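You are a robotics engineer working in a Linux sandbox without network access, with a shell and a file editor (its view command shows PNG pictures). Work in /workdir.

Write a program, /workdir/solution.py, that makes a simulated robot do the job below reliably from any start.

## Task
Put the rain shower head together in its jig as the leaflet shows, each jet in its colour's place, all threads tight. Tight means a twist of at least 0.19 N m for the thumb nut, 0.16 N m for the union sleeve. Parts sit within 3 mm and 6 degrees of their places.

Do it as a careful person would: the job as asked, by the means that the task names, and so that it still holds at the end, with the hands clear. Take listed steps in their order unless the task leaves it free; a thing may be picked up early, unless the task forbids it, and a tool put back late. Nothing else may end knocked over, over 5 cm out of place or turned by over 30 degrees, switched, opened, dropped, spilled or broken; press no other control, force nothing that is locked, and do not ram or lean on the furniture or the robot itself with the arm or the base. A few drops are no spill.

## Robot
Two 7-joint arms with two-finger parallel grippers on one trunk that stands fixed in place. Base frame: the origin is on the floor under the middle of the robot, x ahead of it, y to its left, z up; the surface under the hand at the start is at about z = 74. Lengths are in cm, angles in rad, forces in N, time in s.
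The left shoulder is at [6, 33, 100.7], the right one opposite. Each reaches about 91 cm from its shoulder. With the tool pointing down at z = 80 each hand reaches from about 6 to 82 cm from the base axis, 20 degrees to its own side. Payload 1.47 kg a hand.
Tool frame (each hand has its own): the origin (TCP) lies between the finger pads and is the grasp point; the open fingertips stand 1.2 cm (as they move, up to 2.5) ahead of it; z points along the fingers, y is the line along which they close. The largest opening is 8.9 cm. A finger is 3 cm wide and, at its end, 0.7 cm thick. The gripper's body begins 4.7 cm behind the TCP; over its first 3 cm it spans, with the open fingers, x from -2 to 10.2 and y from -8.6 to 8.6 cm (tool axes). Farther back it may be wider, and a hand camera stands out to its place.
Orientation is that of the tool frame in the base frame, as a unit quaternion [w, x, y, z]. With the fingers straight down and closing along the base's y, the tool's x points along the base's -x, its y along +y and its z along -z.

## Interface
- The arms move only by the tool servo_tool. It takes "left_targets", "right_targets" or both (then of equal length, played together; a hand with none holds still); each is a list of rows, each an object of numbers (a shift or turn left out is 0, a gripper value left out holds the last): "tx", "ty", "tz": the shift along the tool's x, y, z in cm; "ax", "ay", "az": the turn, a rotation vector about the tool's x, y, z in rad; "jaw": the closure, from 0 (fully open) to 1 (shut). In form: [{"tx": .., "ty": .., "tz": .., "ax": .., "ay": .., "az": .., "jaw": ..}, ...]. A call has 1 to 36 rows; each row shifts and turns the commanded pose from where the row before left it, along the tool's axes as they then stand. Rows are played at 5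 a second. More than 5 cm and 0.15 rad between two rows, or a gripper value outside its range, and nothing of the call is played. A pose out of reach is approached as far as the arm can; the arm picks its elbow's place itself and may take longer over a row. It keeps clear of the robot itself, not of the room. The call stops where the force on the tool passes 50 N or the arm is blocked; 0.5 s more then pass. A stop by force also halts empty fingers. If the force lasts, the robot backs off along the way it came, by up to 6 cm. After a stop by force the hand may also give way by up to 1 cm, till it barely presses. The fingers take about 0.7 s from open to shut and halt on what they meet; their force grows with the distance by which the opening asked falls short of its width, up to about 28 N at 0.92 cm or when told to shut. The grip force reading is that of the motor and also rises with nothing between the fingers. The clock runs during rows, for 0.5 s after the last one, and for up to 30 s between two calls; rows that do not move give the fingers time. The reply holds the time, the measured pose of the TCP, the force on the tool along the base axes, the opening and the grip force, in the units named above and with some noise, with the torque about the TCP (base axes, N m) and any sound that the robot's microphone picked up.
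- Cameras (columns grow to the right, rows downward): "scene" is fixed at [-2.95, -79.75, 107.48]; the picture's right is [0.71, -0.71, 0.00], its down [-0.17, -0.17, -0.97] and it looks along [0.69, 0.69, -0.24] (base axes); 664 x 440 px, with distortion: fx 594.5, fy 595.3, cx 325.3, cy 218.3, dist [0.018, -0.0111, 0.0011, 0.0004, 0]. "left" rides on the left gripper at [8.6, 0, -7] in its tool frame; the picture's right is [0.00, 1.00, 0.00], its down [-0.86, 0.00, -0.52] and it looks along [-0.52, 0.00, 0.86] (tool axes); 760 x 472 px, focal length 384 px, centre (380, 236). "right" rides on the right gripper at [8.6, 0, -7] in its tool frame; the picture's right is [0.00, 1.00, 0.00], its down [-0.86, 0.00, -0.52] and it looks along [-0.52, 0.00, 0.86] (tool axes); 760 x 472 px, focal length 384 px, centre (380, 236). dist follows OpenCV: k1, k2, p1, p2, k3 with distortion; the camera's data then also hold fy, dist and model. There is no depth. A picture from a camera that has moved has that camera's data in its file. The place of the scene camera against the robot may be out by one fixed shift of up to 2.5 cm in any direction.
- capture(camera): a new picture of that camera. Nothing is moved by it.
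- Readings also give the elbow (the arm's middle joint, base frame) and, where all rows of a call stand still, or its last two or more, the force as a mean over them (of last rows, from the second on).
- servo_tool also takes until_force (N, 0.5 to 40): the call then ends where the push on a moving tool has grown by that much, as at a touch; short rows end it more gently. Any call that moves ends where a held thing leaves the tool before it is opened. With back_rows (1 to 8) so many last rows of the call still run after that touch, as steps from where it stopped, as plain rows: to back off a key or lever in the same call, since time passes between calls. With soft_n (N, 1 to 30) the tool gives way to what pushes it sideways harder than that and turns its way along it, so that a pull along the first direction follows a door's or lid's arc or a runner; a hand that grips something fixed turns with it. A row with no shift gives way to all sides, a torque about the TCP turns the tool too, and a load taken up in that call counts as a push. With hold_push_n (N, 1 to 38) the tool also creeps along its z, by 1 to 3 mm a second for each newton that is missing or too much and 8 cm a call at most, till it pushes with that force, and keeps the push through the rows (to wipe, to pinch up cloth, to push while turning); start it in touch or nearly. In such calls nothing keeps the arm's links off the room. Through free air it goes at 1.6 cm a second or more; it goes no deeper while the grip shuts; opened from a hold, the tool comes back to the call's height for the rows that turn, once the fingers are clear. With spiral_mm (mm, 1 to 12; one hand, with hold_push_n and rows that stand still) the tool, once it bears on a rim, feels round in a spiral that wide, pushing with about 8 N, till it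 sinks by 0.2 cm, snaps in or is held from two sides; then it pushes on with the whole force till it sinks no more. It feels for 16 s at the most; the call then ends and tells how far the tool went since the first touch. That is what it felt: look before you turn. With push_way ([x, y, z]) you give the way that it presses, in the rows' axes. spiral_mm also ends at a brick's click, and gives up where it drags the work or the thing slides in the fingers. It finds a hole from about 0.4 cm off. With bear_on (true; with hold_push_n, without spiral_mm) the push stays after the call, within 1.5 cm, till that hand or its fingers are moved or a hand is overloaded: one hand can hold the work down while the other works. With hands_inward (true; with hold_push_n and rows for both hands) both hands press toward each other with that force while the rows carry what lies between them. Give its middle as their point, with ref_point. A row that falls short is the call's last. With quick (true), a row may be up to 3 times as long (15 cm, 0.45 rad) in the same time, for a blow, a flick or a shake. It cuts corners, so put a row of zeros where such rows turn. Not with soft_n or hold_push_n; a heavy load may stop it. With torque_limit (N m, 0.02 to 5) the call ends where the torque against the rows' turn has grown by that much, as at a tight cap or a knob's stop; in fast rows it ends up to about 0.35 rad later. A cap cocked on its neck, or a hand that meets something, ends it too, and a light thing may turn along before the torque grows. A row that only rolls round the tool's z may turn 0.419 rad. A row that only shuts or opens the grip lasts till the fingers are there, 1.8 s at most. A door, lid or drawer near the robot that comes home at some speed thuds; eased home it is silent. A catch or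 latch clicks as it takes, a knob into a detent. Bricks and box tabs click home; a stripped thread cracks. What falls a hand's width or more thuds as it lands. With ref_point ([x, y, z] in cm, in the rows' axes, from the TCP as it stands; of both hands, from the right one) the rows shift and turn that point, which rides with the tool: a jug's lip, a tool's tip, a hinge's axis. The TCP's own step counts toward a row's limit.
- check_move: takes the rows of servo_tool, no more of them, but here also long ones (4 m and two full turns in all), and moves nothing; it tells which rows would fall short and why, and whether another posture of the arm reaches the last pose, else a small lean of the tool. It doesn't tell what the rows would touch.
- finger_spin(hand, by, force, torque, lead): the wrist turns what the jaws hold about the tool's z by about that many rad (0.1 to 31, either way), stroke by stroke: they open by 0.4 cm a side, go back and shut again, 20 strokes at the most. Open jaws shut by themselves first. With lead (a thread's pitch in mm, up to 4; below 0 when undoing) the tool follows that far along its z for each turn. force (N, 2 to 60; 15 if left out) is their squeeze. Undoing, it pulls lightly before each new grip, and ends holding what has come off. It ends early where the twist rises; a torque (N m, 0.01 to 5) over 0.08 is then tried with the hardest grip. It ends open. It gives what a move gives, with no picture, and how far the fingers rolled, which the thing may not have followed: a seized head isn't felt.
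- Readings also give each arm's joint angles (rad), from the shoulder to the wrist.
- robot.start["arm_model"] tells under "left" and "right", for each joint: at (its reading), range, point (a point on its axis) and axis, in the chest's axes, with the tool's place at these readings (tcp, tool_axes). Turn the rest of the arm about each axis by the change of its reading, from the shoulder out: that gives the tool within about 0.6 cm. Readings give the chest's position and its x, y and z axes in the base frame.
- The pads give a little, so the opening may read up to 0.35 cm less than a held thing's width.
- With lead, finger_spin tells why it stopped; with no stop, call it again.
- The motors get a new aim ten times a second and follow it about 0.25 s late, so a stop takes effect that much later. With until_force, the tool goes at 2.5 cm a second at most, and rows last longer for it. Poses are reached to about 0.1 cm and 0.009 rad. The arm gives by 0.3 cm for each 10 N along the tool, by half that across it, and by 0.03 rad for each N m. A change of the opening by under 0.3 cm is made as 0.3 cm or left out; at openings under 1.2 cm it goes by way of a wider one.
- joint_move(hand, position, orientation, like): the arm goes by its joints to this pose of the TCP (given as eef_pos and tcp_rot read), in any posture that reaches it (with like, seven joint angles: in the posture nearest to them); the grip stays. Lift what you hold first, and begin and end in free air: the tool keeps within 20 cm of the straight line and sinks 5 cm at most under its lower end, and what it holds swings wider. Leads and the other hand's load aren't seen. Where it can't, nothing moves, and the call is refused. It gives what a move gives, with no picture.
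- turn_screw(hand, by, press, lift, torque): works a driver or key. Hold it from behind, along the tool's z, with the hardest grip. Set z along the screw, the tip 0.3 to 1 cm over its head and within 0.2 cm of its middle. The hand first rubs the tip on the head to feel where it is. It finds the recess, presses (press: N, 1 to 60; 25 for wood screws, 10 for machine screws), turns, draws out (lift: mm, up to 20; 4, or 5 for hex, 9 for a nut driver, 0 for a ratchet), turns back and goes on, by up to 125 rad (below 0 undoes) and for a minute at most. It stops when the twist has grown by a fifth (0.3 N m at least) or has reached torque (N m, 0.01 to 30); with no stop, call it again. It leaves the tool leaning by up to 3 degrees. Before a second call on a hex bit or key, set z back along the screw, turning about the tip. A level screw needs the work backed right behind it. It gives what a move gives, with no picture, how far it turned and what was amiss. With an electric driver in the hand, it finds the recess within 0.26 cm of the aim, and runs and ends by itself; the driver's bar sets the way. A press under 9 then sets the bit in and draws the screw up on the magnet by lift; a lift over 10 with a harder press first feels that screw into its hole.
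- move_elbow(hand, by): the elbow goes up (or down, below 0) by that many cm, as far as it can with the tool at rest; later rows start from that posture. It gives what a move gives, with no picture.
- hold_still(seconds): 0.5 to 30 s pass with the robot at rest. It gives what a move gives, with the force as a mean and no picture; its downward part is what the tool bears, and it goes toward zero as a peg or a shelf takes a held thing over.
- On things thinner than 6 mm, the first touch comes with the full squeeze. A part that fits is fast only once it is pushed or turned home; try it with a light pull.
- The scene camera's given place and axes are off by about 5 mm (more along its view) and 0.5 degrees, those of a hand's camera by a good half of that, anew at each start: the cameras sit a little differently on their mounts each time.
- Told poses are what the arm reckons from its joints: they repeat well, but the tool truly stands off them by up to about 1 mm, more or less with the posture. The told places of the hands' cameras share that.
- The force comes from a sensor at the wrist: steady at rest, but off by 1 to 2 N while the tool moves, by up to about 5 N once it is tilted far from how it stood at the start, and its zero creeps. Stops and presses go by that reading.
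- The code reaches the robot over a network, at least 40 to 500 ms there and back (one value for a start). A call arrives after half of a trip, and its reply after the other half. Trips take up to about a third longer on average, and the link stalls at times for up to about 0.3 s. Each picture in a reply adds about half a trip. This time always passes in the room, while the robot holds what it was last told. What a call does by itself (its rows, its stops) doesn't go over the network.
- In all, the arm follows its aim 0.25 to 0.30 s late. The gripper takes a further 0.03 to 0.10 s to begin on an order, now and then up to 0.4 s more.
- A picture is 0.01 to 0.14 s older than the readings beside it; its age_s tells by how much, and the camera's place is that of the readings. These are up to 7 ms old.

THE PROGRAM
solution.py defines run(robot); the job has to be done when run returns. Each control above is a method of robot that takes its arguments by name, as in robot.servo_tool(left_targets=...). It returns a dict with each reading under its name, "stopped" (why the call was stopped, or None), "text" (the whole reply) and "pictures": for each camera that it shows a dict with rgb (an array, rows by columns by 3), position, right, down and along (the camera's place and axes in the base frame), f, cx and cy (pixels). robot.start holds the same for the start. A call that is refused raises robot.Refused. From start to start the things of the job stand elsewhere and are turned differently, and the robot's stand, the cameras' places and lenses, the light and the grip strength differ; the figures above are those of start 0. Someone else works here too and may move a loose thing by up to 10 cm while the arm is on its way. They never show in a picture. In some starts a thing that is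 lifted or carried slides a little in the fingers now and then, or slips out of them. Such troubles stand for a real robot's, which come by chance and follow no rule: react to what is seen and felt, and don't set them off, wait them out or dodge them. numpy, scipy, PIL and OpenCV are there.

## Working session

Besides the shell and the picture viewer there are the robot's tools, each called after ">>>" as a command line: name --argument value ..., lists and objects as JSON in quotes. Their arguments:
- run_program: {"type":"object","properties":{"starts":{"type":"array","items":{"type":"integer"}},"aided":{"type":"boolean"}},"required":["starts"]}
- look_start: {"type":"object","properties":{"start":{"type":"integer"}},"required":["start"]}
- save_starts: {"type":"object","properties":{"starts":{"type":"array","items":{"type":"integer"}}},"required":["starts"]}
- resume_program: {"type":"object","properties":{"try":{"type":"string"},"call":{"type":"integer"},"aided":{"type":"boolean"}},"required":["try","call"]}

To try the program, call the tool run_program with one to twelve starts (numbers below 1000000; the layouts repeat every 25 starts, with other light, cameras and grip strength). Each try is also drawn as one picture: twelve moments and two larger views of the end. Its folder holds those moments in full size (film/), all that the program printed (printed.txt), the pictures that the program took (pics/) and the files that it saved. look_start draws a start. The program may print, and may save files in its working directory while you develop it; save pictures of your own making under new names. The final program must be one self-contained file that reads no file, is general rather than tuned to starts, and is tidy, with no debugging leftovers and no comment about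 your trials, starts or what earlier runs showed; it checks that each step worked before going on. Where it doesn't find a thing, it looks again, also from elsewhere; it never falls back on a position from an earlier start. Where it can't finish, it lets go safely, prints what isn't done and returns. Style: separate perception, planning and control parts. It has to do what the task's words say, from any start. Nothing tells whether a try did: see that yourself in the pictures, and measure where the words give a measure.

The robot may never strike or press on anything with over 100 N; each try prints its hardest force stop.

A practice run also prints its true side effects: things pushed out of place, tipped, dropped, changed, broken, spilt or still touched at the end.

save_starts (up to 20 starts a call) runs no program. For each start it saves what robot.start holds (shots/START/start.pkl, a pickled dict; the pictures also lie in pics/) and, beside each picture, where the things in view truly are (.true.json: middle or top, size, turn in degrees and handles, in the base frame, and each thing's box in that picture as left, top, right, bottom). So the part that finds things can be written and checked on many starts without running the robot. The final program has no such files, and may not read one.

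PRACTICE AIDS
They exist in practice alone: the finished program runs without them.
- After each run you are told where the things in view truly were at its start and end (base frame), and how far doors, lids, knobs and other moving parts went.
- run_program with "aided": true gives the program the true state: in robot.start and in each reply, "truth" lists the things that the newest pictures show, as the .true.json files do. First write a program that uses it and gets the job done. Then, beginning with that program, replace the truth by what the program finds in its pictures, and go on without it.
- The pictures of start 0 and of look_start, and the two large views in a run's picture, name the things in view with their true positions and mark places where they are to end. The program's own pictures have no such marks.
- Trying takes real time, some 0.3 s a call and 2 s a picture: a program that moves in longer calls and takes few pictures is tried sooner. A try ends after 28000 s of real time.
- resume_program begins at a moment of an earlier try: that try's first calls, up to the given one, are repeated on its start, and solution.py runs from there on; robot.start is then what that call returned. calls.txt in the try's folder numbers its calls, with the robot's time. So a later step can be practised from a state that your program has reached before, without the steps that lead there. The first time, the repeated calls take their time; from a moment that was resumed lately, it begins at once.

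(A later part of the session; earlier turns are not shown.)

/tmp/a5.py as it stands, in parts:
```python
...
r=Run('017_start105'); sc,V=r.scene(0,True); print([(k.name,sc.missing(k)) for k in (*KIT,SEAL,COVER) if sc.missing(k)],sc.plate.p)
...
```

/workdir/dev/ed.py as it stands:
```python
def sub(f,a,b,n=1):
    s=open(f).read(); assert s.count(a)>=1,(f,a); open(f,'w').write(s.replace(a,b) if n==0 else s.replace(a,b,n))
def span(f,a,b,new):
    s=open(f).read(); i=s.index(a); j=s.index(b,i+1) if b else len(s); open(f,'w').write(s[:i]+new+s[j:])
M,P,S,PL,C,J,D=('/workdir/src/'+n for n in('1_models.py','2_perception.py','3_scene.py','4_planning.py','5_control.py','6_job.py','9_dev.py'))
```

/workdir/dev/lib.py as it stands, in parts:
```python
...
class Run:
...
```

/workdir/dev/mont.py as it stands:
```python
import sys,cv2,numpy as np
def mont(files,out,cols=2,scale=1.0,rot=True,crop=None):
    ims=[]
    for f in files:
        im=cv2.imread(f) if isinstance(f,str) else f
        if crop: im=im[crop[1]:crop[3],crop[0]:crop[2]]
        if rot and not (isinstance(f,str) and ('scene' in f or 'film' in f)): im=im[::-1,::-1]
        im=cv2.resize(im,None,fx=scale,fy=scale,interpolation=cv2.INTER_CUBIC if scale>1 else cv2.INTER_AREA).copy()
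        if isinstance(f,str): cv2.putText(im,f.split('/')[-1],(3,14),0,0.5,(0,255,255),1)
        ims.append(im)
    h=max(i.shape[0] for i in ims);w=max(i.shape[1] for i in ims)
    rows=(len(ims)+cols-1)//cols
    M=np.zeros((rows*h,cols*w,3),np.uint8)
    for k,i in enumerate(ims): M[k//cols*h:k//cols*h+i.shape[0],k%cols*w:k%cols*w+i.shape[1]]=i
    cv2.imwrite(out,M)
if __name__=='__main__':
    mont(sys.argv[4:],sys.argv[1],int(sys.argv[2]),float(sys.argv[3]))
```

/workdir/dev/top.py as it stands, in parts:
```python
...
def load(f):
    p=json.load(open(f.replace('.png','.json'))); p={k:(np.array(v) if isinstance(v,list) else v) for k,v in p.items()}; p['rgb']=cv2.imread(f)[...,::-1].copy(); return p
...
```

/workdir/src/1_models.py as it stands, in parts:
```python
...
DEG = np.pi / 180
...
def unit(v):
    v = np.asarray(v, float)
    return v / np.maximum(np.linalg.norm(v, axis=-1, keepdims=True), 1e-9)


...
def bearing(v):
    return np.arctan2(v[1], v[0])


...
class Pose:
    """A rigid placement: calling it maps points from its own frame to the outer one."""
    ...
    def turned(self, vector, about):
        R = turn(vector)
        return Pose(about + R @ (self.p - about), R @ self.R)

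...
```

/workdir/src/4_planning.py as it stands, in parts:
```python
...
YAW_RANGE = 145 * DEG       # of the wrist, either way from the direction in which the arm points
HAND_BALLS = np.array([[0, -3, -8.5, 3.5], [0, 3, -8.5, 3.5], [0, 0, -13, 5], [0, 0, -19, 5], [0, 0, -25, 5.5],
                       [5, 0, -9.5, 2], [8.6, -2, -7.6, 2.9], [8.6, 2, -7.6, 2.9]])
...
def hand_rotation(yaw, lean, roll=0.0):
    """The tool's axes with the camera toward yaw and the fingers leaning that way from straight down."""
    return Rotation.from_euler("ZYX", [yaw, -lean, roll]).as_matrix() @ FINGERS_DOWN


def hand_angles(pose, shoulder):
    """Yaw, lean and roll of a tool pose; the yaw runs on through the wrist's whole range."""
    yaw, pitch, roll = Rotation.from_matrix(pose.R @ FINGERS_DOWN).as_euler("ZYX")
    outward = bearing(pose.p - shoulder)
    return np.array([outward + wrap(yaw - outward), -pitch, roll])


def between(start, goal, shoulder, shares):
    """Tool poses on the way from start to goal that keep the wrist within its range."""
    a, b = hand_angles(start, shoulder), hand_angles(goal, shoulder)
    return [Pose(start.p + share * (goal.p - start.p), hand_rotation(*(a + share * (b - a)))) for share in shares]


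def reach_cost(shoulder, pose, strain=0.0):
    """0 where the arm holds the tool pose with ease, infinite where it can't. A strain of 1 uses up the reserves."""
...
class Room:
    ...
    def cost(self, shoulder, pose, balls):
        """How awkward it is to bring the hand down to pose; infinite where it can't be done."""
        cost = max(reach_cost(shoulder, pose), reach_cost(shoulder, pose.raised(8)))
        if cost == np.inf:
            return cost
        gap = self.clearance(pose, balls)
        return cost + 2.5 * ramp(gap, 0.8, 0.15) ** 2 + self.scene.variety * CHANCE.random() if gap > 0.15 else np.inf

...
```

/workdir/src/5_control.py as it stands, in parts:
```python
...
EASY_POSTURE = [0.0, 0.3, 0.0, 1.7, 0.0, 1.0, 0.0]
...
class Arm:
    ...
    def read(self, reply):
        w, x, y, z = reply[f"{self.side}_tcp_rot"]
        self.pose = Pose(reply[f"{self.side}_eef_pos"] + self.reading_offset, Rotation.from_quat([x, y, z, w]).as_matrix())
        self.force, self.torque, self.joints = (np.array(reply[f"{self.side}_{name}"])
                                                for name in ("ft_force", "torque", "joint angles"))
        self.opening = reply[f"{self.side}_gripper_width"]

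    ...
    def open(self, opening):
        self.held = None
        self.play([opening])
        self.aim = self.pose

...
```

```bash
cd /workdir; cat src/6_*.py
```

```text
# =============================================================================
# The job
# =============================================================================

ATTEMPTS = 16               # for each seat; every new grip counts
MOST_TURNING = 60           # rad; no thread is longer
SURVEY_HEIGHT = TABLE_Z + 27
SURVEYS = [[(47, 17), (70, 17), (72, 44), (49, 44)],        # x, and y to each arm's own side
           [(42, 33), (60, 52), (78, 30), (58, 30), (52, 4)]]


class Job:
    def __init__(self, robot):
        self.robot = robot
        self.arms = [Arm(robot, "right"), Arm(robot, "left")]
        self.seats = leaflet_steps()
        self.scene = None
        self.last_place = None      # of the part that was handled last

    @property
    def to_do(self):
        return [seat for seat in self.seats if not seat.done]

    def run(self):
        self.get_bearings()
        while self.to_do:
            seat = self.to_do[0]
            if seat.attempts == ATTEMPTS:
                raise Trouble(f"gave up on the {seat.shape.name}")
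            seat.attempts += 1
            self.scene.variety = 0.5 * max(0, seat.attempts - 4)
            try:
                if not seat.part:
                    self.bring(seat)
                if seat.part and seat.thread:
                    self.tighten(seat)
            except (Trouble, self.robot.Refused) as trouble:
                print(f"{seat.shape.name}: {trouble}")
                self.let_go()
            if seat.done:
                print(f"{seat.shape.name}: fitted")

    def bring(self, seat):
        """Makes one move with a part for the seat: straight into it, or else to where it is easier to take."""
        if self.scene.missing(seat.shape):
            self.search(seat)
        if self.accept(seat):
            return
        thing, move, planner = self.choose(seat)
        if planner is plan_nudge:
            self.nudge(thing, move)
        elif planner is plan_regrip:
            self.pick(thing, move)
            self.put_down(move)
        else:
            if seat.attempts > 1 or seat.shape not in KIT:
                self.inspect(move.arm, seat)
            self.pick(thing, move)
            goal = self.lay_seal(move, seat) if seat.shape is SEAL else self.insert(move, seat)
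            move.arm.open(move.width + RELEASE_MARGIN)
            move.arm.go(move.arm.pose.raised(4 if seat.shape in KIT else 9), speed=1.5)
            self.confirm(seat.shape, goal, [move.arm.look()])
        self.accept(seat)

    def choose(self, seat):
        """A loose part for the seat, a move for it, and the planner that made the move."""
        scene = self.scene
        things = sorted((thing for thing in scene.loose if thing.shape is seat.shape),
                        key=lambda thing: (scene.floor_at(thing.middle) == TABLE_Z, thing.upright, -thing.middle[1]))
        for thing in things:
            planners = [plan_fitting, plan_regrip, plan_nudge]
            if seat.shape is SEAL and seat.holds(scene, thing, slack=5) and seat.attempts % 5:
                planners.insert(0, plan_nudge)
            for planner in planners:
                move = planner(scene, self.arms, thing, seat)
                if move:
                    return thing, move, planner
        scene.loose = [thing for thing in scene.loose if thing not in things]
        raise Trouble("there is no way to grip it" if things else "it is nowhere in sight")

    def accept(self, seat):
        """Counts a loose part that sits in the seat as fitted. Tells whether the seat is filled."""
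        for thing in self.scene.loose:
            if seat.holds(self.scene, thing):
                self.scene.loose.remove(thing)
                self.scene.built.append(thing)
                seat.part = thing
                break
        return seat.part is not None

    def vacate(self, seat):
        self.scene.built.remove(seat.part)
        seat.part = None

    # ---- getting about ----

    def travel(self, arm, goal, opening=None):
        """Brings the arm to goal over whatever stands between, with the other arm out of the way."""
        for other in self.arms:
            if other is not arm and not other.resting:
                self.retire(other)
        if not arm.held and abs(arm.joints[:5:2]).max() > 2.1:
            self.retire(arm)
        self.follow_route(arm, goal, opening)

    def retire(self, arm):
        self.follow_route(arm, arm.rest)
        arm.unwind()

    def follow_route(self, arm, goal, opening=None):
        way = [goal]
        if self.scene:
            balls = [hand_balls(arm.opening), part_balls(arm.held) if arm.held else hand_balls(opening or 0)]
            way = Room(self.scene).route(arm.shoulder, arm.pose, goal, np.vstack(balls))
        if way is None:
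            raise Trouble(f"the {arm.side} arm has no clear way")
        arm.go(*way, speed=CARRY_SPEED if arm.held else FREE_SPEED, opening=opening)

    def let_go(self):
        """Empties the hands, onto the table if there is a way, and brings them to rest."""
        for arm in self.arms:
            for _ in range(3):
                move = plan_put_down(self.scene, arm) if arm.held else None
                if move:
                    self.scene.variety += 1.5
                    with suppress(Trouble, self.robot.Refused):
                        self.put_down(move)
        for arm in self.arms:
            if arm.held or not arm.resting:
                self.last_place = arm.pose.p
                with suppress(Trouble, self.robot.Refused):
                    arm.open(arm.opening + RELEASE_MARGIN)
                    arm.go(arm.pose.raised(LOOK_HEIGHT))
                with suppress(Trouble, self.robot.Refused):
                    self.follow_route(arm, arm.rest)
                with suppress(self.robot.Refused):
                    arm.unwind()

    # ---- looking ----

    def survey(self, places):
        views = []
        for arm in self.arms:
            for x, y in places:
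                self.travel(arm, Pose([x, y * arm.sign, SURVEY_HEIGHT], hand_rotation(0, 30 * DEG)), 0)
                views.append(arm.look(wait=False))
        return views

    def look_round(self, point, height, count, arms=None):
        """Views of the point from up to count sides, by the nearest of the arms that gets there."""
        views = []
        for arm in sorted(arms or self.arms, key=lambda arm: flat_distance(arm.shoulder, point)):
            for pose in viewpoints(self.scene, arm, point, height, count - len(views)):
                with suppress(Trouble):
                    self.travel(arm, pose, 0)
                    views.append(arm.look())
            if len(views) == count:
                break
        return views

    def get_bearings(self):
        """Finds the jig, the leaflet and the parts, and calibrates the cameras on the face plate."""
        views = [View(self.robot.start["pictures"][arm.side], arm.camera, arm.opening) for arm in self.arms]
        for arm in self.arms:
            camera_inward = Pose([56, 40 * arm.sign, TABLE_Z + 20], hand_rotation(-90 * DEG * arm.sign, 0))
            arm.go(camera_inward, arm.rest, opening=0)
        for places in SURVEYS:
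            views += self.survey(places)
            plate, leaflet = find_flat(face_plate(), views, TABLE_Z + PLATE_LEVEL), find_leaflet(views)
            if plate.score > 0.2 and leaflet:
                break
        else:
            raise Trouble("the jig and its leaflet are not in sight")
        plate = plate.pose.raised(TABLE_Z + PLATE_LEVEL - plate.pose.p[2])
        self.scene, self.last_place = Scene(views, plate, leaflet), plate.p
        for arm in self.arms[::-1]:
            close = self.look_round(plate.p, 12, 3, [arm])
            far = [view for view in views if view.camera is arm.camera and view.sees(plate(HOLES)).all()]
            own = calibrate(arm.camera, close + far, plate) if close else plate
            if match(face_plate(), own, close)[0] < LIKELY:
                raise Trouble(f"the {arm.side} camera doesn't make out the face plate")
            arm.camera.offset = plate.p - own.p
            self.scene.plate = Pose(plate.p, own.R)
        self.scene.take_stock(views)
        for shape in (SEAL, COVER, *KIT):
            self.follow_up(shape, views)
        self.scene.note_clutter(views)

    def search(self, seat):
        """Looks for a missing part: round the place where it was, in its seat, then all over the table."""
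        shape, near = seat.shape, np.array([*self.last_place[:2], TABLE_Z])
        self.follow_up(shape, self.look_round(near, 16, 3))
        if self.scene.missing(shape):
            self.examine(Thing(shape, seat.pose(self.scene)))
        for places in SURVEYS:
            if self.scene.missing(shape):
                self.follow_up(shape, self.survey(places))

    def follow_up(self, shape, views):
        """Takes a closer look where the views seem to show a missing part."""
        if self.scene.missing(shape):
            for lead in self.scene.leads(shape, views)[:self.scene.missing(shape) + 2]:
                if self.scene.missing(shape):
                    self.examine(lead)

    def examine(self, guess):
        """Looks from several sides whether and how a part lies near guess, and lists it as loose."""
        self.scene.loose.append(guess)
        try:
            views = self.look_round(guess.middle, 7 if guess.shape in KIT else 11, 3)
        finally:
            self.scene.loose.remove(guess)
        thing = self.scene.identify(guess, views) if views else None
        if thing:
            self.scene.loose.append(thing)

    def confirm(self, shape, goal, views):
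        """Lists the part that should be at goal, after a closer look if the views leave a doubt."""
        self.last_place, thing = goal.p, find_seated(shape, goal, views) if views else None
        if thing:
            self.scene.loose.append(thing)
        else:
            self.examine(Thing(shape, goal))

    def inspect(self, arm, seat):
        """Checks that the parts that lie open and unfastened in the shower head are still in their seats."""
        earlier = self.seats[:self.seats.index(seat)][::-1]
        exposed = list(itertools.takewhile(lambda other: not other.thread and other.shape is not COVER, earlier))
        if not exposed:
            return
        views = self.look_round(self.scene.plate(seat.foot * UP), 11, 1, [arm])
        if seat.shape in ON_PLATE:
            self.locate(seat, views)
        for other in exposed if seat.shape in ON_PLATE else exposed[:1]:
            goal = other.pose(self.scene) if seat.shape in ON_PLATE else other.part.pose
            self.vacate(other)
            self.confirm(other.shape, goal, views)
            if not self.accept(other):
                raise Trouble(f"the {other.shape.name} has left its seat")

    def locate(self, seat, views):
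        """Where the seat is now: the face plate has some play in the jig."""
        scene, goal = self.scene, seat.pose(self.scene)
        if views and seat.shape in ON_PLATE:
            filled = [i for i, hole in enumerate(scene.plate(HOLES))
                      if any(flat_distance(hole, thing.middle) < 1 for thing in scene.built if thing.shape in KIT)]
            seen = settle(face_plate(filled), scene.plate, views, 0.4, [1, 1, 0.03, 0, 0, 0.03])
            if seen.score > 0.25:
                scene.plate = seen.pose.raised(scene.plate.p[2] - seen.pose.p[2])
                return seat.pose(scene)
        elif views:
            mark = {NUT: STUD_END, LIMITER: SPIGOT, BALL_JOINT: LIMITER}.get(seat.shape, PIPE_END)
            seen = settle(mark, goal.raised(seat.entry - mark.height), views, 0.5, [1, 1, 0.01, 0, 0, 0])
            if seen.score > 0.25:
                return Pose([*seen.pose.p[:2], goal.p[2]], goal.R)
        raise Trouble("its seat can't be made out")

    # ---- handling ----

    def pick(self, thing, move):
        """Looks at the thing from close by and grips it."""
        arm, shape = move.arm, thing.shape
        self.travel(arm, move.pick.raised(LOOK_HEIGHT), move.width + GRIP_MARGIN)
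        seen = settle(shape, thing.pose, [arm.look()], 0.8)
        self.scene.loose.remove(thing)
        if seen.score < min(LIKELY, 0.6 * thing.score):
            raise Trouble("it is no longer where it was")
        pick = move.pick.shifted(seen.middle - thing.middle)
        if shape not in KIT or 35 * DEG < thing.pose.tilt < 145 * DEG:
            pick = seen.pose @ thing.pose.inverse() @ move.pick
        if arm.go(pick.raised(0.7), speed=0.5, until_force=5):
            raise Trouble("the fingers meet something")
        arm.trim()
        if arm.go(pick, speed=0.4, until_force=5):
            arm.go(arm.pose.raised(0.1))
        if arm.pose.p[2] > pick.p[2] + 0.4 or not arm.grip(move.width, 0.75 if shape in JET_FOR_HOLE else None):
            raise Trouble("the fingers don't get hold of it")
        view = arm.look(wait=False)
        held = as_held(seen, view.tool).pose
        held.p[1] = as_held(seen, pick).pose.p[1]
        axes = turn(view.tool.yaw * UP)
        seen = settle(shape, view.tool @ held, [view], 0.15, [0.15, 0.1, 0.02, 0.01, 0.02, 0.05], axes)
        arm.held = Thing(shape, view.tool.inverse() @ seen.pose, seen.score)

    @staticmethod
    def check_hold(arm, width, view):
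        """Makes sure that the part still lies in the fingers as it was gripped."""
        if not arm.grips(width):
            arm.held = arm.held if arm.opening > max(0.15, width - 0.65) else None
            raise Trouble("it has slipped")
        seen = find_held(arm.held, view)
        if np.linalg.norm(seen.middle - arm.held.middle) > 0.13 or seen.score < 0.45 * arm.held.score:
            raise Trouble("it has slid in the fingers")
        if seen.shape in KIT:
            view.hide(view.tool(part_balls(seen)[:, :3]), 3)

    def put_down(self, move):
        arm, held = move.arm, move.arm.held
        self.travel(arm, move.place.raised(1.5))
        for _ in range(3):
            if arm.pose.p[2] > move.place.p[2] + 0.15:
                arm.go(move.place.raised(-0.3), speed=0.15, until_force=2.5)
        left = Thing(held.shape, arm.pose @ held.pose)
        arm.open(move.width + GRIP_MARGIN)
        arm.go(arm.pose.raised(LOOK_HEIGHT), speed=1.5)
        self.last_place = left.middle
        self.examine(left)

    def nudge(self, thing, move):
        arm = move.arm
        self.travel(arm, move.pick.raised(3), 0)
        if arm.go(move.pick, speed=0.4, until_force=5):
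            raise Trouble("the fingers meet something")
        self.scene.loose.remove(thing)
        arm.go(move.place, speed=0.15, until_force=3.5)
        pushed = max(0, flat_distance(arm.pose.p, move.pick.p) - 1.5) * unit(move.place.p - move.pick.p)
        arm.go(move.pick, move.pick.raised(LOOK_HEIGHT), speed=1.0)
        self.last_place = thing.middle
        self.examine(Thing(thing.shape, thing.pose.shifted(pushed)))

    def insert(self, move, seat):
        """Lowers the held part into its seat. Returns where that is."""
        arm, shape, goal = move.arm, seat.shape, seat.pose(self.scene)
        hover = move.place.raised(seat.entry + 2.5)
        if shape in KIT:
            hover = sighting(hover, goal.p + seat.entry * UP, 0.05)
        hover = Room(self.scene).lift_clear(hover, np.vstack([hand_balls(arm.opening), part_balls(arm.held)]))
        for attempt in range(3):
            self.travel(arm, hover)
            view = arm.look()
            self.check_hold(arm, move.width, view)
            if shape in KIT:
                goal = self.locate(seat, [view])
            home = aligned(arm.held, move.place, goal)
            arm.go(home.raised(arm.pose.p[2] - home.p[2]), home.raised(seat.entry + 0.7), speed=1.5)
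            arm.align(home.raised(seat.entry + 0.35))
            arm.go(home.raised(seat.entry + 0.2), home.raised(-0.4), speed=0.15, until_force=3)
            if arm.pose.p[2] - home.p[2] > 0.25:
                arm.push(4, soft_n=1)
            if arm.pose.p[2] - home.p[2] > 0.25 and attempt:
                arm.push(8, spiral_mm=3)
            if arm.pose.p[2] - home.p[2] < 0.25:
                arm.push(4 if seat.thread else 8, soft_n=1.5)
                return goal
        raise Trouble("it doesn't go in")

    def lay_seal(self, move, seat):
        """Lays the held seal frame round the studs. Returns where its seat is."""
        arm, goal = move.arm, seat.pose(self.scene)
        self.travel(arm, move.place.raised(seat.entry + 3))
        self.check_hold(arm, move.width, arm.look())
        home = aligned(arm.held, move.place, goal)
        over, behind, hooked, level = hook_poses(arm.held, home)
        arm.align(over)
        if arm.go(behind, speed=0.4, until_force=4) or arm.go(hooked, speed=0.4, until_force=10):
            arm.go(behind.raised(arm.pose.p[2] - behind.p[2]), over, speed=1.0)
            raise Trouble("it catches on a stud")
        arm.go(level, speed=0.3, until_force=15)
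        arm.go(home.raised(-0.3), speed=0.15, until_force=5)
        return goal

    # ---- threads ----

    def tighten(self, seat):
        """Runs the thread down in a light grip, stroke by stroke, and pulls it tight."""
        thing, thread = seat.part, seat.thread
        level = seat.pose(self.scene).p[2] - thread.length
        home = Thing(thing.shape, Pose([*thing.middle[:2], level]))
        stroke = plan_stroke(self.scene, self.arms, home)
        if not stroke:
            raise Trouble("there is no room to turn it")
        arm, width, views = stroke.arm, thing.shape.hold.width, []
        for yaw in (max(stroke.last, stroke.first - 130 * DEG), stroke.first):
            self.travel(arm, stroke.pose(home, yaw).raised(4.5), width + RELEASE_MARGIN)
            views.append(arm.look())
        thing.pose = best(settle(thing.shape, home.pose.raised(rise), views, 0.5, [1, 1, 0.3, 0, 0, 0])
                          for rise in (0, thread.length)).pose
        home.pose = Pose([*thing.middle[:2], level])
        if arm.go(stroke.pose(home, stroke.first), speed=0.5, until_force=5):
            raise Trouble("the fingers don't get round it")
        turned, tight = self.run_down(stroke, home, thread.torque)
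        if tight and thing.pose.p[2] - thread.lead * turned / (2 * np.pi) < level + 0.3:
            arm.go(arm.aim.raised(4), speed=1.5)
            thing.pose, seat.tight = home.pose, True
            return
        if thing.pose.p[2] > level + 0.3 and self.take_off(stroke, home, turned + 3 if tight else 0):
            self.vacate(seat)
            arm.held = as_held(thing, stroke.pose(home, stroke.first))
        raise Trouble("its thread binds" if tight else "it doesn't come tight")

    def run_down(self, stroke, thing, torque):
        """Turns the thing till it bears the torque. Returns how far that was, and whether it does."""
        arm, width = stroke.arm, thing.shape.hold.width
        start, *arc = stroke.arc(thing, stroke.first, stroke.last)
        turned, borne = 0, []
        while turned < MOST_TURNING:
            arm.trim()
            stopped = arm.play([start, width - 0.6, *arc], torque_limit=0.1)
            turned += max(stroke.first - arm.yaw, 0.5)
            if stopped:
                borne.append(self.wrench(arm, thing, torque + 0.05))
                if borne[-1] > torque + 0.04 or sum(value > torque for value in borne) > 2:
                    return turned, True
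            arm.play([width + RELEASE_MARGIN, *stroke.arc(thing, arm.yaw, stroke.first)])
        return turned, False

    @staticmethod
    def wrench(arm, thing, torque):
        """Turns the thing on in a hard grip, little by little, till it has twice borne
        this torque. Returns the most that it bore."""
        axis, width, borne = thing.pose.p, thing.shape.hold.width, []
        arm.play([0])
        while len(borne) < 7 and arm.grips(width) and sum(value > torque for value in borne) < 2:
            arm.play([arm.aim.turned(-0.025 * UP, axis)])
            borne.append(arm.twist(axis))
        arm.open(width + RELEASE_MARGIN)
        return max(borne, default=0) - arm.twist(axis)

    @staticmethod
    def take_off(stroke, thing, angle):
        """Turns the thing back by angle and pulls at it lightly. Tells whether it came off."""
        arm, width = stroke.arm, thing.shape.hold.width
        arc = stroke.arc(thing, stroke.first, stroke.last)
        arm.play(stroke.arc(thing, arm.yaw, stroke.first))
        for _ in range(int(np.ceil(angle / (stroke.first - stroke.last)))):
            arm.play([width + RELEASE_MARGIN, *arc])
            arm.trim()
            arm.play([0, *arc[::-1]])
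        return arm.grip(width) and not arm.go(arm.aim.raised(1.5), speed=0.15, until_force=3)


def run(robot):
    job = Job(robot)
    try:
        job.run()
    except (Trouble, robot.Refused) as trouble:
        print(f"Stopped: {trouble}. Not done: {', '.join(seat.shape.name for seat in job.to_do)}.")
    job.let_go()
```

```bash
cd /workdir; cat dev/lib.py; cat /tmp/a5.py; cat dev/ev.sh dev/lg.sh; cat src/x1.py src/x2.py src/x3.py; nproc; free -g | head -2; ls runs | tail -14; du -sh runs
```

```text
import sys,glob,json,pickle,time,os
sys.path.insert(0,'/workdir/dev')
from top import load
from mont import mont
for _f in sorted(glob.glob('/workdir/src/[0-8]_*.py')): exec(compile(open(_f).read(),_f,'exec'))
np.set_printoptions(precision=2,suppress=True,linewidth=170)
def crop(view,shape,pose,size=200,half=None,label='',dots=True):
    c=pose(shape.middle); u=view.project(c); d=view.pose.inverse()(c)[2]
    h=(half or (3.2 if isinstance(shape,Round) else 12))*384/d; s=size/2/h
    M=np.array([[s,0,size/2-s*u[0]],[0,s,size/2-s*u[1]]])
    src=(255*(view.rgb[...,::-1]/255)**0.7); src[view.clear==0]*=[1.3,0.8,0.8]
    im=cv2.warpAffine(src,M,(size,size),flags=cv2.INTER_CUBIC).clip(0,255).astype(np.uint8)
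    if dots:
      for q in view.outline(shape,pose)[1]@M[:,:2].T+M[:,2]:
        if 0<=q[0]<size-1 and 0<=q[1]<size-1: im[int(q[1]):int(q[1])+2,int(q[0]):int(q[0])+2]=(255,0,255)
    im=im[::-1,::-1].copy(); cv2.putText(im,label,(2,12),0,0.42,(0,255,255)); return im
SHAPES={s.name:s for s in (*KIT,SEAL,COVER,STUD_END,SPIGOT,PIPE_END,face_plate())}
class Run:
    def __init__(s,name):
        s.d='/workdir/runs/'+name; s.D=pickle.load(open(s.d+'/dev.pkl','rb')); s.cams={}
        for k,(m,o) in s.D['cams'].items(): c=s.cams[k]=Camera(); c.mount,c.offset=m,o
        s.files=sorted((f for f in glob.glob(s.d+'/pics/*.png') if not os.path.basename(f).startswith('000')),key=lambda f:int(os.path.basename(f).split('_')[0]))
        s.tags=[t for t,_ in s.D['views'] if t[0]]; s.truth={t[0]:T for t,T in s.D['views']}
    def view(s,call):
        i=[t[0] for t in s.tags].index(call); _,side,op=s.tags[i]; assert side in s.files[i]
        v=View(load(s.files[i]),s.cams[side],op); v.tag=s.tags[i]; return v
    def scene(s,k=0,stock=False):
        call,tags,pp,pR,lp,lR,cl,(lo,bu),*s.arg=s.D['stocks'][k]
        V0=[s.view(t[0]) for t in s.D['stocks'][0][1] if t[0]]
        sc=Scene(V0,Pose(pp,pR),Pose(lp,lR)); sc.clutter=cl
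        sc.loose,sc.built=([Thing(SHAPES[n],Pose(p,R)) for n,p,R in l] for l in (lo,bu))
        V=[s.view(t[0]) for t in tags if t[0]] if k else V0
        if stock: sc.take_stock(V); k or sc.note_clutter(V)
        return sc,V
exec(open('/workdir/dev/lib.py').read())
class A:
    def __init__(s,side): s.side=side; s.sign=1 if side=='left' else -1; s.shoulder=np.array([6,33.*s.sign,100.7])
arms=[A('right'),A('left')]
r=Run('017_start105'); sc,V=r.scene(0,True); print([(k.name,sc.missing(k)) for k in (*KIT,SEAL,COVER) if sc.missing(k)],sc.plate.p)
seats=leaflet_steps(); rng=np.random.default_rng(1)
for shape in (RAIN_JET,NUT,LIMITER,BALL_JOINT,SLEEVE,FILTER):
    seat=[s for s in seats if s.shape is shape][0]
    for tilt in (*shape.rests,np.pi)[:1 if shape is BALL_JOINT else 3]:
        th=[t for t in sc.loose if t.shape is shape][0]; p0=th.pose
        th.pose=shape.resting(th.middle,TABLE_Z,tilt,rng.uniform(0,6.28)); out=f'{shape.name} {tilt/DEG:.0f} {th.middle[:2].round()}:'
        for k in range(4):
            t=time.time(); m=plan_fitting(sc,arms,th,seat); direct=bool(m); m=m or plan_regrip(sc,arms,th,seat)
            if not m: out+=' NONE'; break
            held=as_held(th,m.pick); new=m.place@held.pose
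            ok=Room(sc,[th]).route(m.arm.shoulder,m.pick,m.place.raised(2),np.vstack([hand_balls(m.width),part_balls(held)]))
            out+=f" {m.arm.side[0]}{[np.round(hand_angles(p,m.arm.shoulder)[:2]/DEG).astype(int).tolist() for p in(m.pick,m.place)]} t{new.tilt/DEG:.0f} {new.p[:2].round()} {time.time()-t:.0f}s{'' if ok else ' NOROUTE'}"
            if direct: break
            rest=0 if new.tilt<=shape.steady+.01 else min((*shape.rests,np.pi),key=lambda a:abs(a-new.tilt))
            th.pose=shape.resting(new(shape.middle),TABLE_Z,rest,bearing(new.axis))
        print(out); th.pose=p0
#!/bin/bash
# events of a batch
for d in runs/$1*; do echo "== $d $(grep -c fitted $d/log.txt) fitted"; awk '{ if (match($0,/#[0-9]+/)) n=substr($0,RSTART,RLENGTH); if ($0 ~ /HEARD/) print n, substr($0,index($0,"HEARD"),40); else if ($0 ~ /STOCK/ && s++) print n, $0; else if ($0 ~ /^turned/) t=t" "int($2); else if ($0 !~ /^ / && $0 !~ /fitted|^real|^Trace/) print n, substr($0,1,110) } END {print "turned" t}' $d/log.txt | tr '\n' ';' | sed 's/  */ /g; s/STOCK missing/S/g'; echo; done
#!/bin/bash
# lg.sh run from to : compact log
awk -v a=$2 -v b=$3 '{ if (match($0,/#[0-9]+/)) n=substr($0,RSTART+1,RLENGTH-1)+0; if (n>=a && n<=b) print }' runs/$1/log.txt | sed -E "s/ J \[[^]]*\]/${J:+&}/; s/STOP the force on the tool changed by as much as was/TOUCH/; s/'(until_force|hold_push_n|soft_n|torque_limit|spiral_mm)': /\1=/g; s/until_force/uf/; s/hold_push_n/push/; s/torque_limit/tl/; s/ +/ /g; s/\[ /[/g; s/ \]/]/g; s/ tilt 0.0 yaw -?0.[0-9]//" | cut -c1-${W:-170}
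_press=Job.press_home
def _ph(s,arm,seat):
    if seat.shape in (MASSAGE_JET,LIMITER,BALL_JOINT,FILTER,COVER):
        arm.push(26,10,soft_n=2); arm.push(1.5,8,soft_n=1.5); p=arm.pose
        print('PULL')
        for k in range(3): arm.go(arm.pose.raised(0.13))
        arm.go(p,speed=0.15,until_force=3)
    _press(s,arm,seat)
Job.press_home=_ph
ATTEMPTS=3
def _jr(s):
    for arm in s.arms:
        arm.go(Pose([46, 36 * arm.sign, TABLE_Z + 20], hand_rotation(-90 * DEG * arm.sign, 0)), arm.rest, opening=0)
        for rows,o in (([{'az':0.41,'tz':0.02}]*2,{}),([{'az':-0.41,'tz':-0.02}]*2,dict(quick=True,torque_limit=0.1)),([{'jaw':0.7},{'az':0.41},{'az':-0.41}],dict(torque_limit=0.1))):
            try: print(s.robot.servo_tool(**{arm.side+'_targets':rows},**o)['stopped'])
            except s.robot.Refused as e: print('REFUSED',e)
        x, y, z, w = Rotation.from_matrix(arm.rest.R).as_quat()
        for like in ([2.6,-0.4,-2.9,1.7,0,1,0],EASY_POSTURE):
            try: print(s.robot.joint_move(hand=arm.side, position=arm.rest.raised(6).p.tolist(),orientation=[float(v) for v in (w, x, y, z)], like=like)['text'][:300])
            except s.robot.Refused as e: print('REFUSED',e)
        arm.aim=arm.pose
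        try: arm.go(Pose([85,arm.sign*60,95],arm.rest.R))
        except Trouble as e: print(e)
        arm.go(arm.rest)
Job.run=_jr
_jrun=Job.run
def _jr(s):
    seats=[x for x in s.to_do if x.torque]
    _jrun(s)
    print('RECHECK')
    things=[t for t in s.scene.built if t.shape in (NUT,SLEEVE)]
    for k in (1,4):
        th=things[k]; st=plan_stroke(s.scene,s.arms,th); arm=st.arm; w=th.shape.hold.width; yaw=(st.first+st.last)/2
        s.travel(arm,st.pose(th,yaw).raised(4.5),w+0.9); th.pose=settle(th.shape,th.pose,[arm.look()],0.5).pose
        arm.go(st.pose(th,yaw),speed=0.5,until_force=5); print('bore',s.wrench(arm,th,0.17))
        arm.go(arm.aim.raised(4.5)); settle(th.shape,th.pose,[arm.look()],0.5)
Job.run=_jr
ATTEMPTS=4
2
               total        used        free      shared  buff/cache   available
Mem:               3           0           3           0           0           3
015_start101
015_start102
015_start103
016_start100
017_start0
017_start101
017_start103
017_start104
017_start105
017_start106
017_start107
017_start108
018_start104
019_start104
714M	runs
```

```bash
cd /workdir; ls dev; grep -h "short" runs/01[57]*/log.txt | cut -c1-260 | head -8; python3 - <<'E'
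import pickle,glob,numpy as np
s=pickle.load(open(sorted(glob.glob('/workdir/shots/*/start.pkl'))[0],'rb'))
m=s['arm_model']['left']
for k,v in m.items(): print(k,np.round(v,2).tolist())
E
```

```text
base.py
cal0_l.npy
cal0_r.npy
crops.py
ed.py
ev.sh
geo.py
lg.sh
lib.py
mont.py
side.py
top.py
tq.py
  #310 636.4 tighten l n10 {'until_force': 5} [77.54 8.20 80.89] [31 28] F [-0.1  0.6 -0.2] Tz -0.04 w 3.48 0.1 J [ 3.1 -1.5 -2.1  1.4]   ['left hand out of reach, approached as far as the arm can: row 9 (row 9: joint 1 at its end (1 is at the shoulder); short
  #311 637.6 tighten l n1  [77.52 8.11 80.71] [31 28] F [ 0.1  0.8 -0.2] Tz -0.04 w 3.48 0.2 J [ 3.1 -1.5 -2.1  1.4]   ['left hand out of reach, approached as far as the arm can: row 1 (row 1: joint 1 at its end (1 is at the shoulder); short by 0.3 cm and 0.0 
  #343 699.0 tighten l n1  [77.56 8.05 80.46] [31 28] F [ 0.1  0.6 -0.3] Tz -0.02 w 3.43 0.1 J [ 3.1 -1.6 -2.   1.5]   ['left hand out of reach, approached as far as the arm can: row 1 (row 1: joint 1 at its end (1 is at the shoulder); short by 0.3 cm and 0.01
  #402 816.7 tighten l n1  [77.56 8.05 80.47] [31 28] F [ 0.2  0.7 -0.1] Tz -0.03 w 3.43 0.0 J [ 3.1 -1.5 -2.1  1.4]   ['left hand out of reach, approached as far as the arm can: row 1 (row 1: joint 1 at its end (1 is at the shoulder); short by 0.3 cm and 0.0 
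  #434 880.8 tighten l n1  [77.60 8.13 80.45] [31 28] F [0.1 0.5 0.1] Tz -0.01 w 3.43 0.1 J [ 3.1 -1.6 -2.   1.5]   ['left hand out of reach, approached as far as the arm can: row 1 (row 1: joint 1 at its end (1 is at the shoulder); short by 0.4 cm and 0.0 rad
  #470 950.8 tighten l n1  [77.63 8.15 80.41] [31 28] F [0.1 0.4 0. ] Tz 0.0 w 3.43 0.1 J [ 3.1 -1.6 -2.   1.5]   ['left hand out of reach, approached as far as the arm can: row 1 (row 1: joint 1 at its end (1 is at the shoulder); short by 0.4 cm and 0.0 rad)'
  #545 1089.3 tighten l n1  [77.57 8.15 80.44] [31 28] F [ 0.3  0.2 -0.2] Tz 0.02 w 3.43 0.0 J [ 3.1 -1.6 -2.   1.5]   ['left hand out of reach, approached as far as the arm can: row 1 (row 1: joint 1 at its end (1 is at the shoulder); short by 0.5 cm and 0.01
  #555 1106.2 tighten l n10 {'until_force': 5} [77.55 8.21 81.37] [31 28] F [ 0.2  0.3 -0.1] Tz 0.01 w 3.41 0.1 J [ 3.1 -1.5 -2.1  1.4]   ['left hand out of reach, approached as far as the arm can: row 8 (row 8: joint 1 at its end (1 is at the shoulder); short
at [0.68, -0.31, -0.26, 2.17, -0.08, 1.28, -2.69]
range [[-3.05, 3.05], [-2.02, 2.06], [-3.05, 3.05], [-0.05, 3.16], [-3.05, 3.05], [-1.66, 3.11], [-3.05, 3.05]]
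point [[6.0, 33.0, 0.0], [6.0, 33.0, 0.0], [-0.93, 38.58, 27.92], [3.69, 36.62, 29.46], [35.5, 21.98, 26.87], [35.5, 21.98, 26.87], [42.34, 18.67, 17.17]]
axis [[0.0, 0.0, -1.0], [0.63, 0.78, 0.0], [0.24, -0.19, -0.95], [0.41, 0.91, -0.08], [-0.86, 0.42, 0.29], [0.43, 0.9, -0.0], [0.0, 0.0, 1.0]]Traceback (most recent call last):
  File "<stdin>", line 4, in <module>
    return _wrapfunc(a, 'round', decimals=decimals, out=out)
    return _wrapit(obj, method, *args, **kwds)
    result = getattr(arr, method)(*args, **kwds)
numpy._core._exceptions._UFuncOutputCastingError: Cannot cast ufunc 'multiply' output from dtype('float64') to dtype('bool') with casting rule 'same_kind'
```

```bash
cd /workdir; cat > dev/ik.py <<'E'
exec(open('/workdir/dev/lib.py').read())
_s=pickle.load(open(sorted(glob.glob('/workdir/shots/*/start.pkl'))[0],'rb'))
def fk(side,q):
    m=_s['arm_model'][side]; T=Pose([0,0,100.7]); P=[];A=[]
    for p,a,q0,qi in zip(m['point'],m['axis'],m['at'],q):
        p=np.array(p);a=unit(a); P.append(T(p)); A.append(T.R@a); T=T@Pose([0,0,0]).turned(a*(qi-q0),p)
    R=np.array(m['tool_axes']).T; u,_,v=np.linalg.svd(R)
    return T@Pose(m['tcp'],u@v),np.array(P),np.array(A)
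def ik(side,q,goal):
    q=np.array(q,float)
    for _ in range(30):
        T,P,A=fk(side,q); e=np.r_[goal.p-T.p,30*Rotation.from_matrix(goal.R@T.R.T).as_rotvec()]
        if abs(e).max()<0.02: break
        J=np.hstack([np.cross(A,T.p-P),30*A]).T
        q+=np.clip(J.T@np.linalg.solve(J@J.T+np.eye(6),e),-.2,.2)
    return q,abs(e).max()
E
cat > /tmp/b1.py <<'E'
exec(open('/workdir/dev/ik.py').read())
sh=np.array([6,33,100.7]); rest=Pose([59,56,90],hand_rotation(20*DEG,0)); q0,_=ik('left',EASY_POSTURE,rest); print(q0)
for p in ([45,20,76],[60,30,76]):
  for lean in (-28,30,54):
    for tw in (-140,-90,0,90,140):
        g=Pose(p,hand_rotation(bearing(np.array(p)-sh)+tw*DEG,lean*DEG))
        if reach_cost(sh,g)==np.inf: continue
        q=q0; mx=np.zeros(7)
        for x in between(rest,g,sh,np.linspace(0,1,15)): q,e=ik('left',q,x)
        print(p,lean,tw,q,round(e,2),'elbow',fk('left',q)[1][3].round())
E
python3 /tmp/b1.py
```

```text
[-0.25  0.43 -0.19  1.68  0.09  1.04 -0.12]
[45, 20, 76] -28 -140 [ 0.2   0.2   0.13  2.55 -1.55  0.33 -0.96] 0.0 elbow [ 16.  30. 128.]
[45, 20, 76] -28 -90 [ 0.31  0.31  0.2   2.35 -0.83  0.78 -0.71] 0.0 elbow [ 19.  28. 127.]
[45, 20, 76] -28 0 [ 0.22  0.51  0.11  1.97 -0.06  1.15  0.04] 0.0 elbow [ 24.  28. 124.]
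[45, 20, 76] -28 90 [0.09 0.3  0.05 2.36 0.74 0.73 0.76] 0.0 elbow [ 20.  31. 127.]
[45, 20, 76] -28 140 [0.17 0.2  0.15 2.55 1.52 0.28 0.97] 0.0 elbow [ 17.  30. 128.]
[45, 20, 76] 30 -140 [-0.2   0.52  0.41  2.04  0.09  1.06 -2.62] 0.0 elbow [ 25.  35. 124.]
[45, 20, 76] 30 -90 [-0.24  0.33  0.36  2.36  0.64  0.7  -2.33] 0.0 elbow [ 20.  35. 127.]
[45, 20, 76] 30 0 [-0.18  0.33  0.6   2.81  0.41 -0.51 -0.39] 0.0 elbow [ 20.  33. 127.]
[45, 20, 76] 30 90 [ 0.63  0.32 -0.11  2.35 -0.74  0.74  2.4 ] 0.0 elbow [ 18.  25. 127.]
[45, 20, 76] 30 140 [ 0.65  0.49 -0.2   2.04 -0.21  1.08  2.71] 0.0 elbow [ 21.  23. 124.]
[45, 20, 76] 54 -140 [-0.24  0.85  0.41  1.64  0.14  1.54 -2.65] 0.0 elbow [ 31.  37. 116.]
[45, 20, 76] 54 -90 [-0.39  0.54  0.32  2.19  0.81  1.05 -2.61] 0.0 elbow [ 25.  39. 123.]
[45, 20, 76] 54 0 [-0.6   1.12  0.86  2.81  0.14 -1.42 -0.86] 0.0 elbow [ 31.  45. 110.]
[45, 20, 76] 54 90 [ 0.82  0.52 -0.1   2.18 -0.9   1.13  2.67] 0.0 elbow [ 19.  19. 123.]
[45, 20, 76] 54 140 [ 0.73  0.82 -0.23  1.63 -0.25  1.56  2.74] 0.0 elbow [ 25.  17. 117.]
[60, 30, 76] -28 -140 [ 0.08  0.47 -0.01  2.15 -1.16  0.34 -1.34] 0.0 elbow [ 24.  32. 124.]
[60, 30, 76] -28 -90 [ 0.17  0.61  0.05  1.85 -0.68  0.89 -0.92] 0.0 elbow [ 27.  29. 122.]
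[60, 30, 76] -28 0 [ 0.06  0.91 -0.01  1.26  0.01  1.45 -0.01] 0.0 elbow [ 32.  31. 114.]
[60, 30, 76] -28 90 [-0.04  0.61 -0.07  1.85  0.7   0.89  0.91] 0.0 elbow [ 27.  34. 122.]
[60, 30, 76] -28 140 [ 0.06  0.47 -0.02  2.15  1.18  0.35  1.33] 0.0 elbow [ 24.  32. 124.]
[60, 30, 76] 30 -140 [-0.36  0.9   0.42  1.39 -0.03  1.33 -2.5 ] 0.0 elbow [ 31.  40. 115.]
[60, 30, 76] 30 -90 [-0.5   0.66  0.43  1.87  0.36  0.79 -2.04] 0.0 elbow [ 26.  41. 121.]
[60, 30, 76] 30 0 [ 0.03  0.48  0.04  2.38  0.11 -0.24 -0.1 ] 0.0 elbow [ 24.  32. 124.]
[60, 30, 76] 30 90 [ 0.68  0.68 -0.51  1.88 -0.29  0.78  1.99] 0.0 elbow [ 25.  21. 120.]
[60, 30, 76] 30 140 [ 0.51  0.92 -0.49  1.39  0.08  1.33  2.47] 0.0 elbow [ 30.  22. 115.]
[60, 30, 76] 54 -90 [-0.67  0.87  0.5   1.71  0.58  1.06 -2.29] 0.0 elbow [ 27.  47. 116.]
[60, 30, 76] 54 0 [-0.24  0.77  0.33  2.45  0.1  -1.   -0.27] 0.0 elbow [ 30.  37. 118.]
[60, 30, 76] 54 90 [ 0.92  0.94 -0.68  1.72 -0.41  1.    2.19] 0.0 elbow [ 24.  14. 115.]
```

```bash
cd /workdir; python3 - <<'E'
exec(open('/workdir/dev/ed.py').read())
sub(PL,'''        if cost == np.inf:
            return cost
        gap''','''        if cost == np.inf or hand_angles(pose, shoulder)[1] < LEAST_LEAN:
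            return np.inf
        gap''')
sub(PL,'''HAND_BALLS = ''','''LEAST_LEAN = -31 * DEG      # beyond it the camera no longer looks down
HAND_BALLS = ''')
E
python3 /tmp/a5.py; python3 - <<'E'
exec(open('/workdir/dev/lib.py').read())
for n in sorted(os.listdir('/workdir/runs')):
    if n[:3] in('015','017'):
        try: r=Run(n)
        except Exception as e: print(n,e); continue
        print(n,[(k,s[0],len(s[1])) for k,s in enumerate(r.D['stocks'])])
E
```

```text
[] [66.69 -7.76 74.95]
rain jet 61 [48.  5.]: l[[4, 54], [-30, -3]] t4 [52. -0.] 2s r[[30, 10], [30, 10]] t0 [71. -4.] 0s
rain jet 115 [48.  5.]: r[[162, 42], [90, -13]] t60 [52.  1.] 2s r[[90, 54], [30, -3]] t4 [52. -2.] 2s r[[30, 10], [30, 10]] t0 [71. -4.] 0s
rain jet 180 [48.  5.]: l[[-38, 54], [-90, -10]] t116 [52. -1.] 1s l[[-90, 42], [-90, -13]] t60 [52. -3.] 2s l[[-90, 54], [-30, -3]] t4 [52. -2.] 2s r[[30, 10], [30, 10]] t0 [71. -4.] 0s
thumb nut 90 [46. -3.]: r[[161, 54], [90, -16]] t20 [52. -2.] 1s r[[30, 20], [30, 20]] t0 [73. -1.] 0s
thumb nut 180 [46. -3.]: r[[37, 54], [90, -22]] t104 [52. -1.] 1s r[[90, 54], [90, -16]] t20 [52. -2.] 1s r[[30, 20], [30, 20]] t0 [73. -1.] 0s
flow limiter 58 [ 88. -46.]: r[[-28, 54], [0, -4]] t0 [ 52. -32.] 0s r[[0, 0], [30, 0]] t0 [67. -8.] 0s
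flow limiter 90 [ 88. -46.]: r[[-32, 54], [0, 52]] t92 [ 51. -32.] 0s r[[0, -28], [0, 2]] t60 [ 51. -22.] 0s r[[0, -28], [0, 14]] t16 [ 52. -22.] 1s r[[15, 0], [30, 0]] t0 [67. -8.] 0s
flow limiter 180 [ 88. -46.]: r[[-3, 54], [90, -22]] t104 [ 52. -31.] 0s r[[90, 54], [60, -20]] t16 [ 52. -22.] 1s r[[15, 0], [30, 0]] t0 [67. -8.] 0s
ball joint 96 [ 71. -57.]: r[[-162, -28], [30, 68]] t0 [67. -8.] 0s
union sleeve 90 [ 53. -43.]: r[[10, -28], [0, 58]] t4 [ 54. -28.] 0s r[[0, 0], [30, 0]] t0 [67. -8.] 0s
union sleeve 180 [ 53. -43.]: r[[-14, 54], [90, -30]] t96 [ 54. -26.] 0s r[[-90, -28], [0, 58]] t4 [ 52. -22.] 1s r[[15, 0], [30, 0]] t0 [67. -8.] 0s
inlet filter 64 [ 48. -39.]: r[[-151, -28], [30, 35]] t0 [67. -8.] 0s
inlet filter 90 [ 48. -39.]: r[[119, -28], [30, 62]] t0 [67. -8.] 0s
inlet filter 180 [ 48. -39.]: r[[-1, 54], [90, -18]] t108 [ 54. -23.] 1s r[[-90, -28], [30, 62]] t0 [67. -8.] 0s
015_start100 [(0, 38, 10), (1, 130, 2)]
015_start101 []
015_start102 [(0, 38, 10)]
015_start103 [(0, 38, 10)]
017_start0 [(0, 39, 10), (1, 250, 2)]
017_start101 [(0, 39, 10), (1, 223, 2), (2, 504, 2), (3, 513, 2), (4, 528, 2)]
017_start103 [(0, 39, 10), (1, 371, 2), (2, 452, 2), (3, 471, 8), (4, 493, 10), (5, 506, 2), (6, 524, 8), (7, 546, 10)]
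017_start104 [(0, 38, 10)]
017_start105 [(0, 40, 10)]
017_start106 [(0, 40, 10), (1, 248, 2), (2, 304, 2), (3, 363, 2), (4, 377, 2), (5, 431, 2), (6, 486, 2)]
017_start107 [(0, 41, 10), (1, 57, 2)]
017_start108 [(0, 41, 10), (1, 194, 2)]
```

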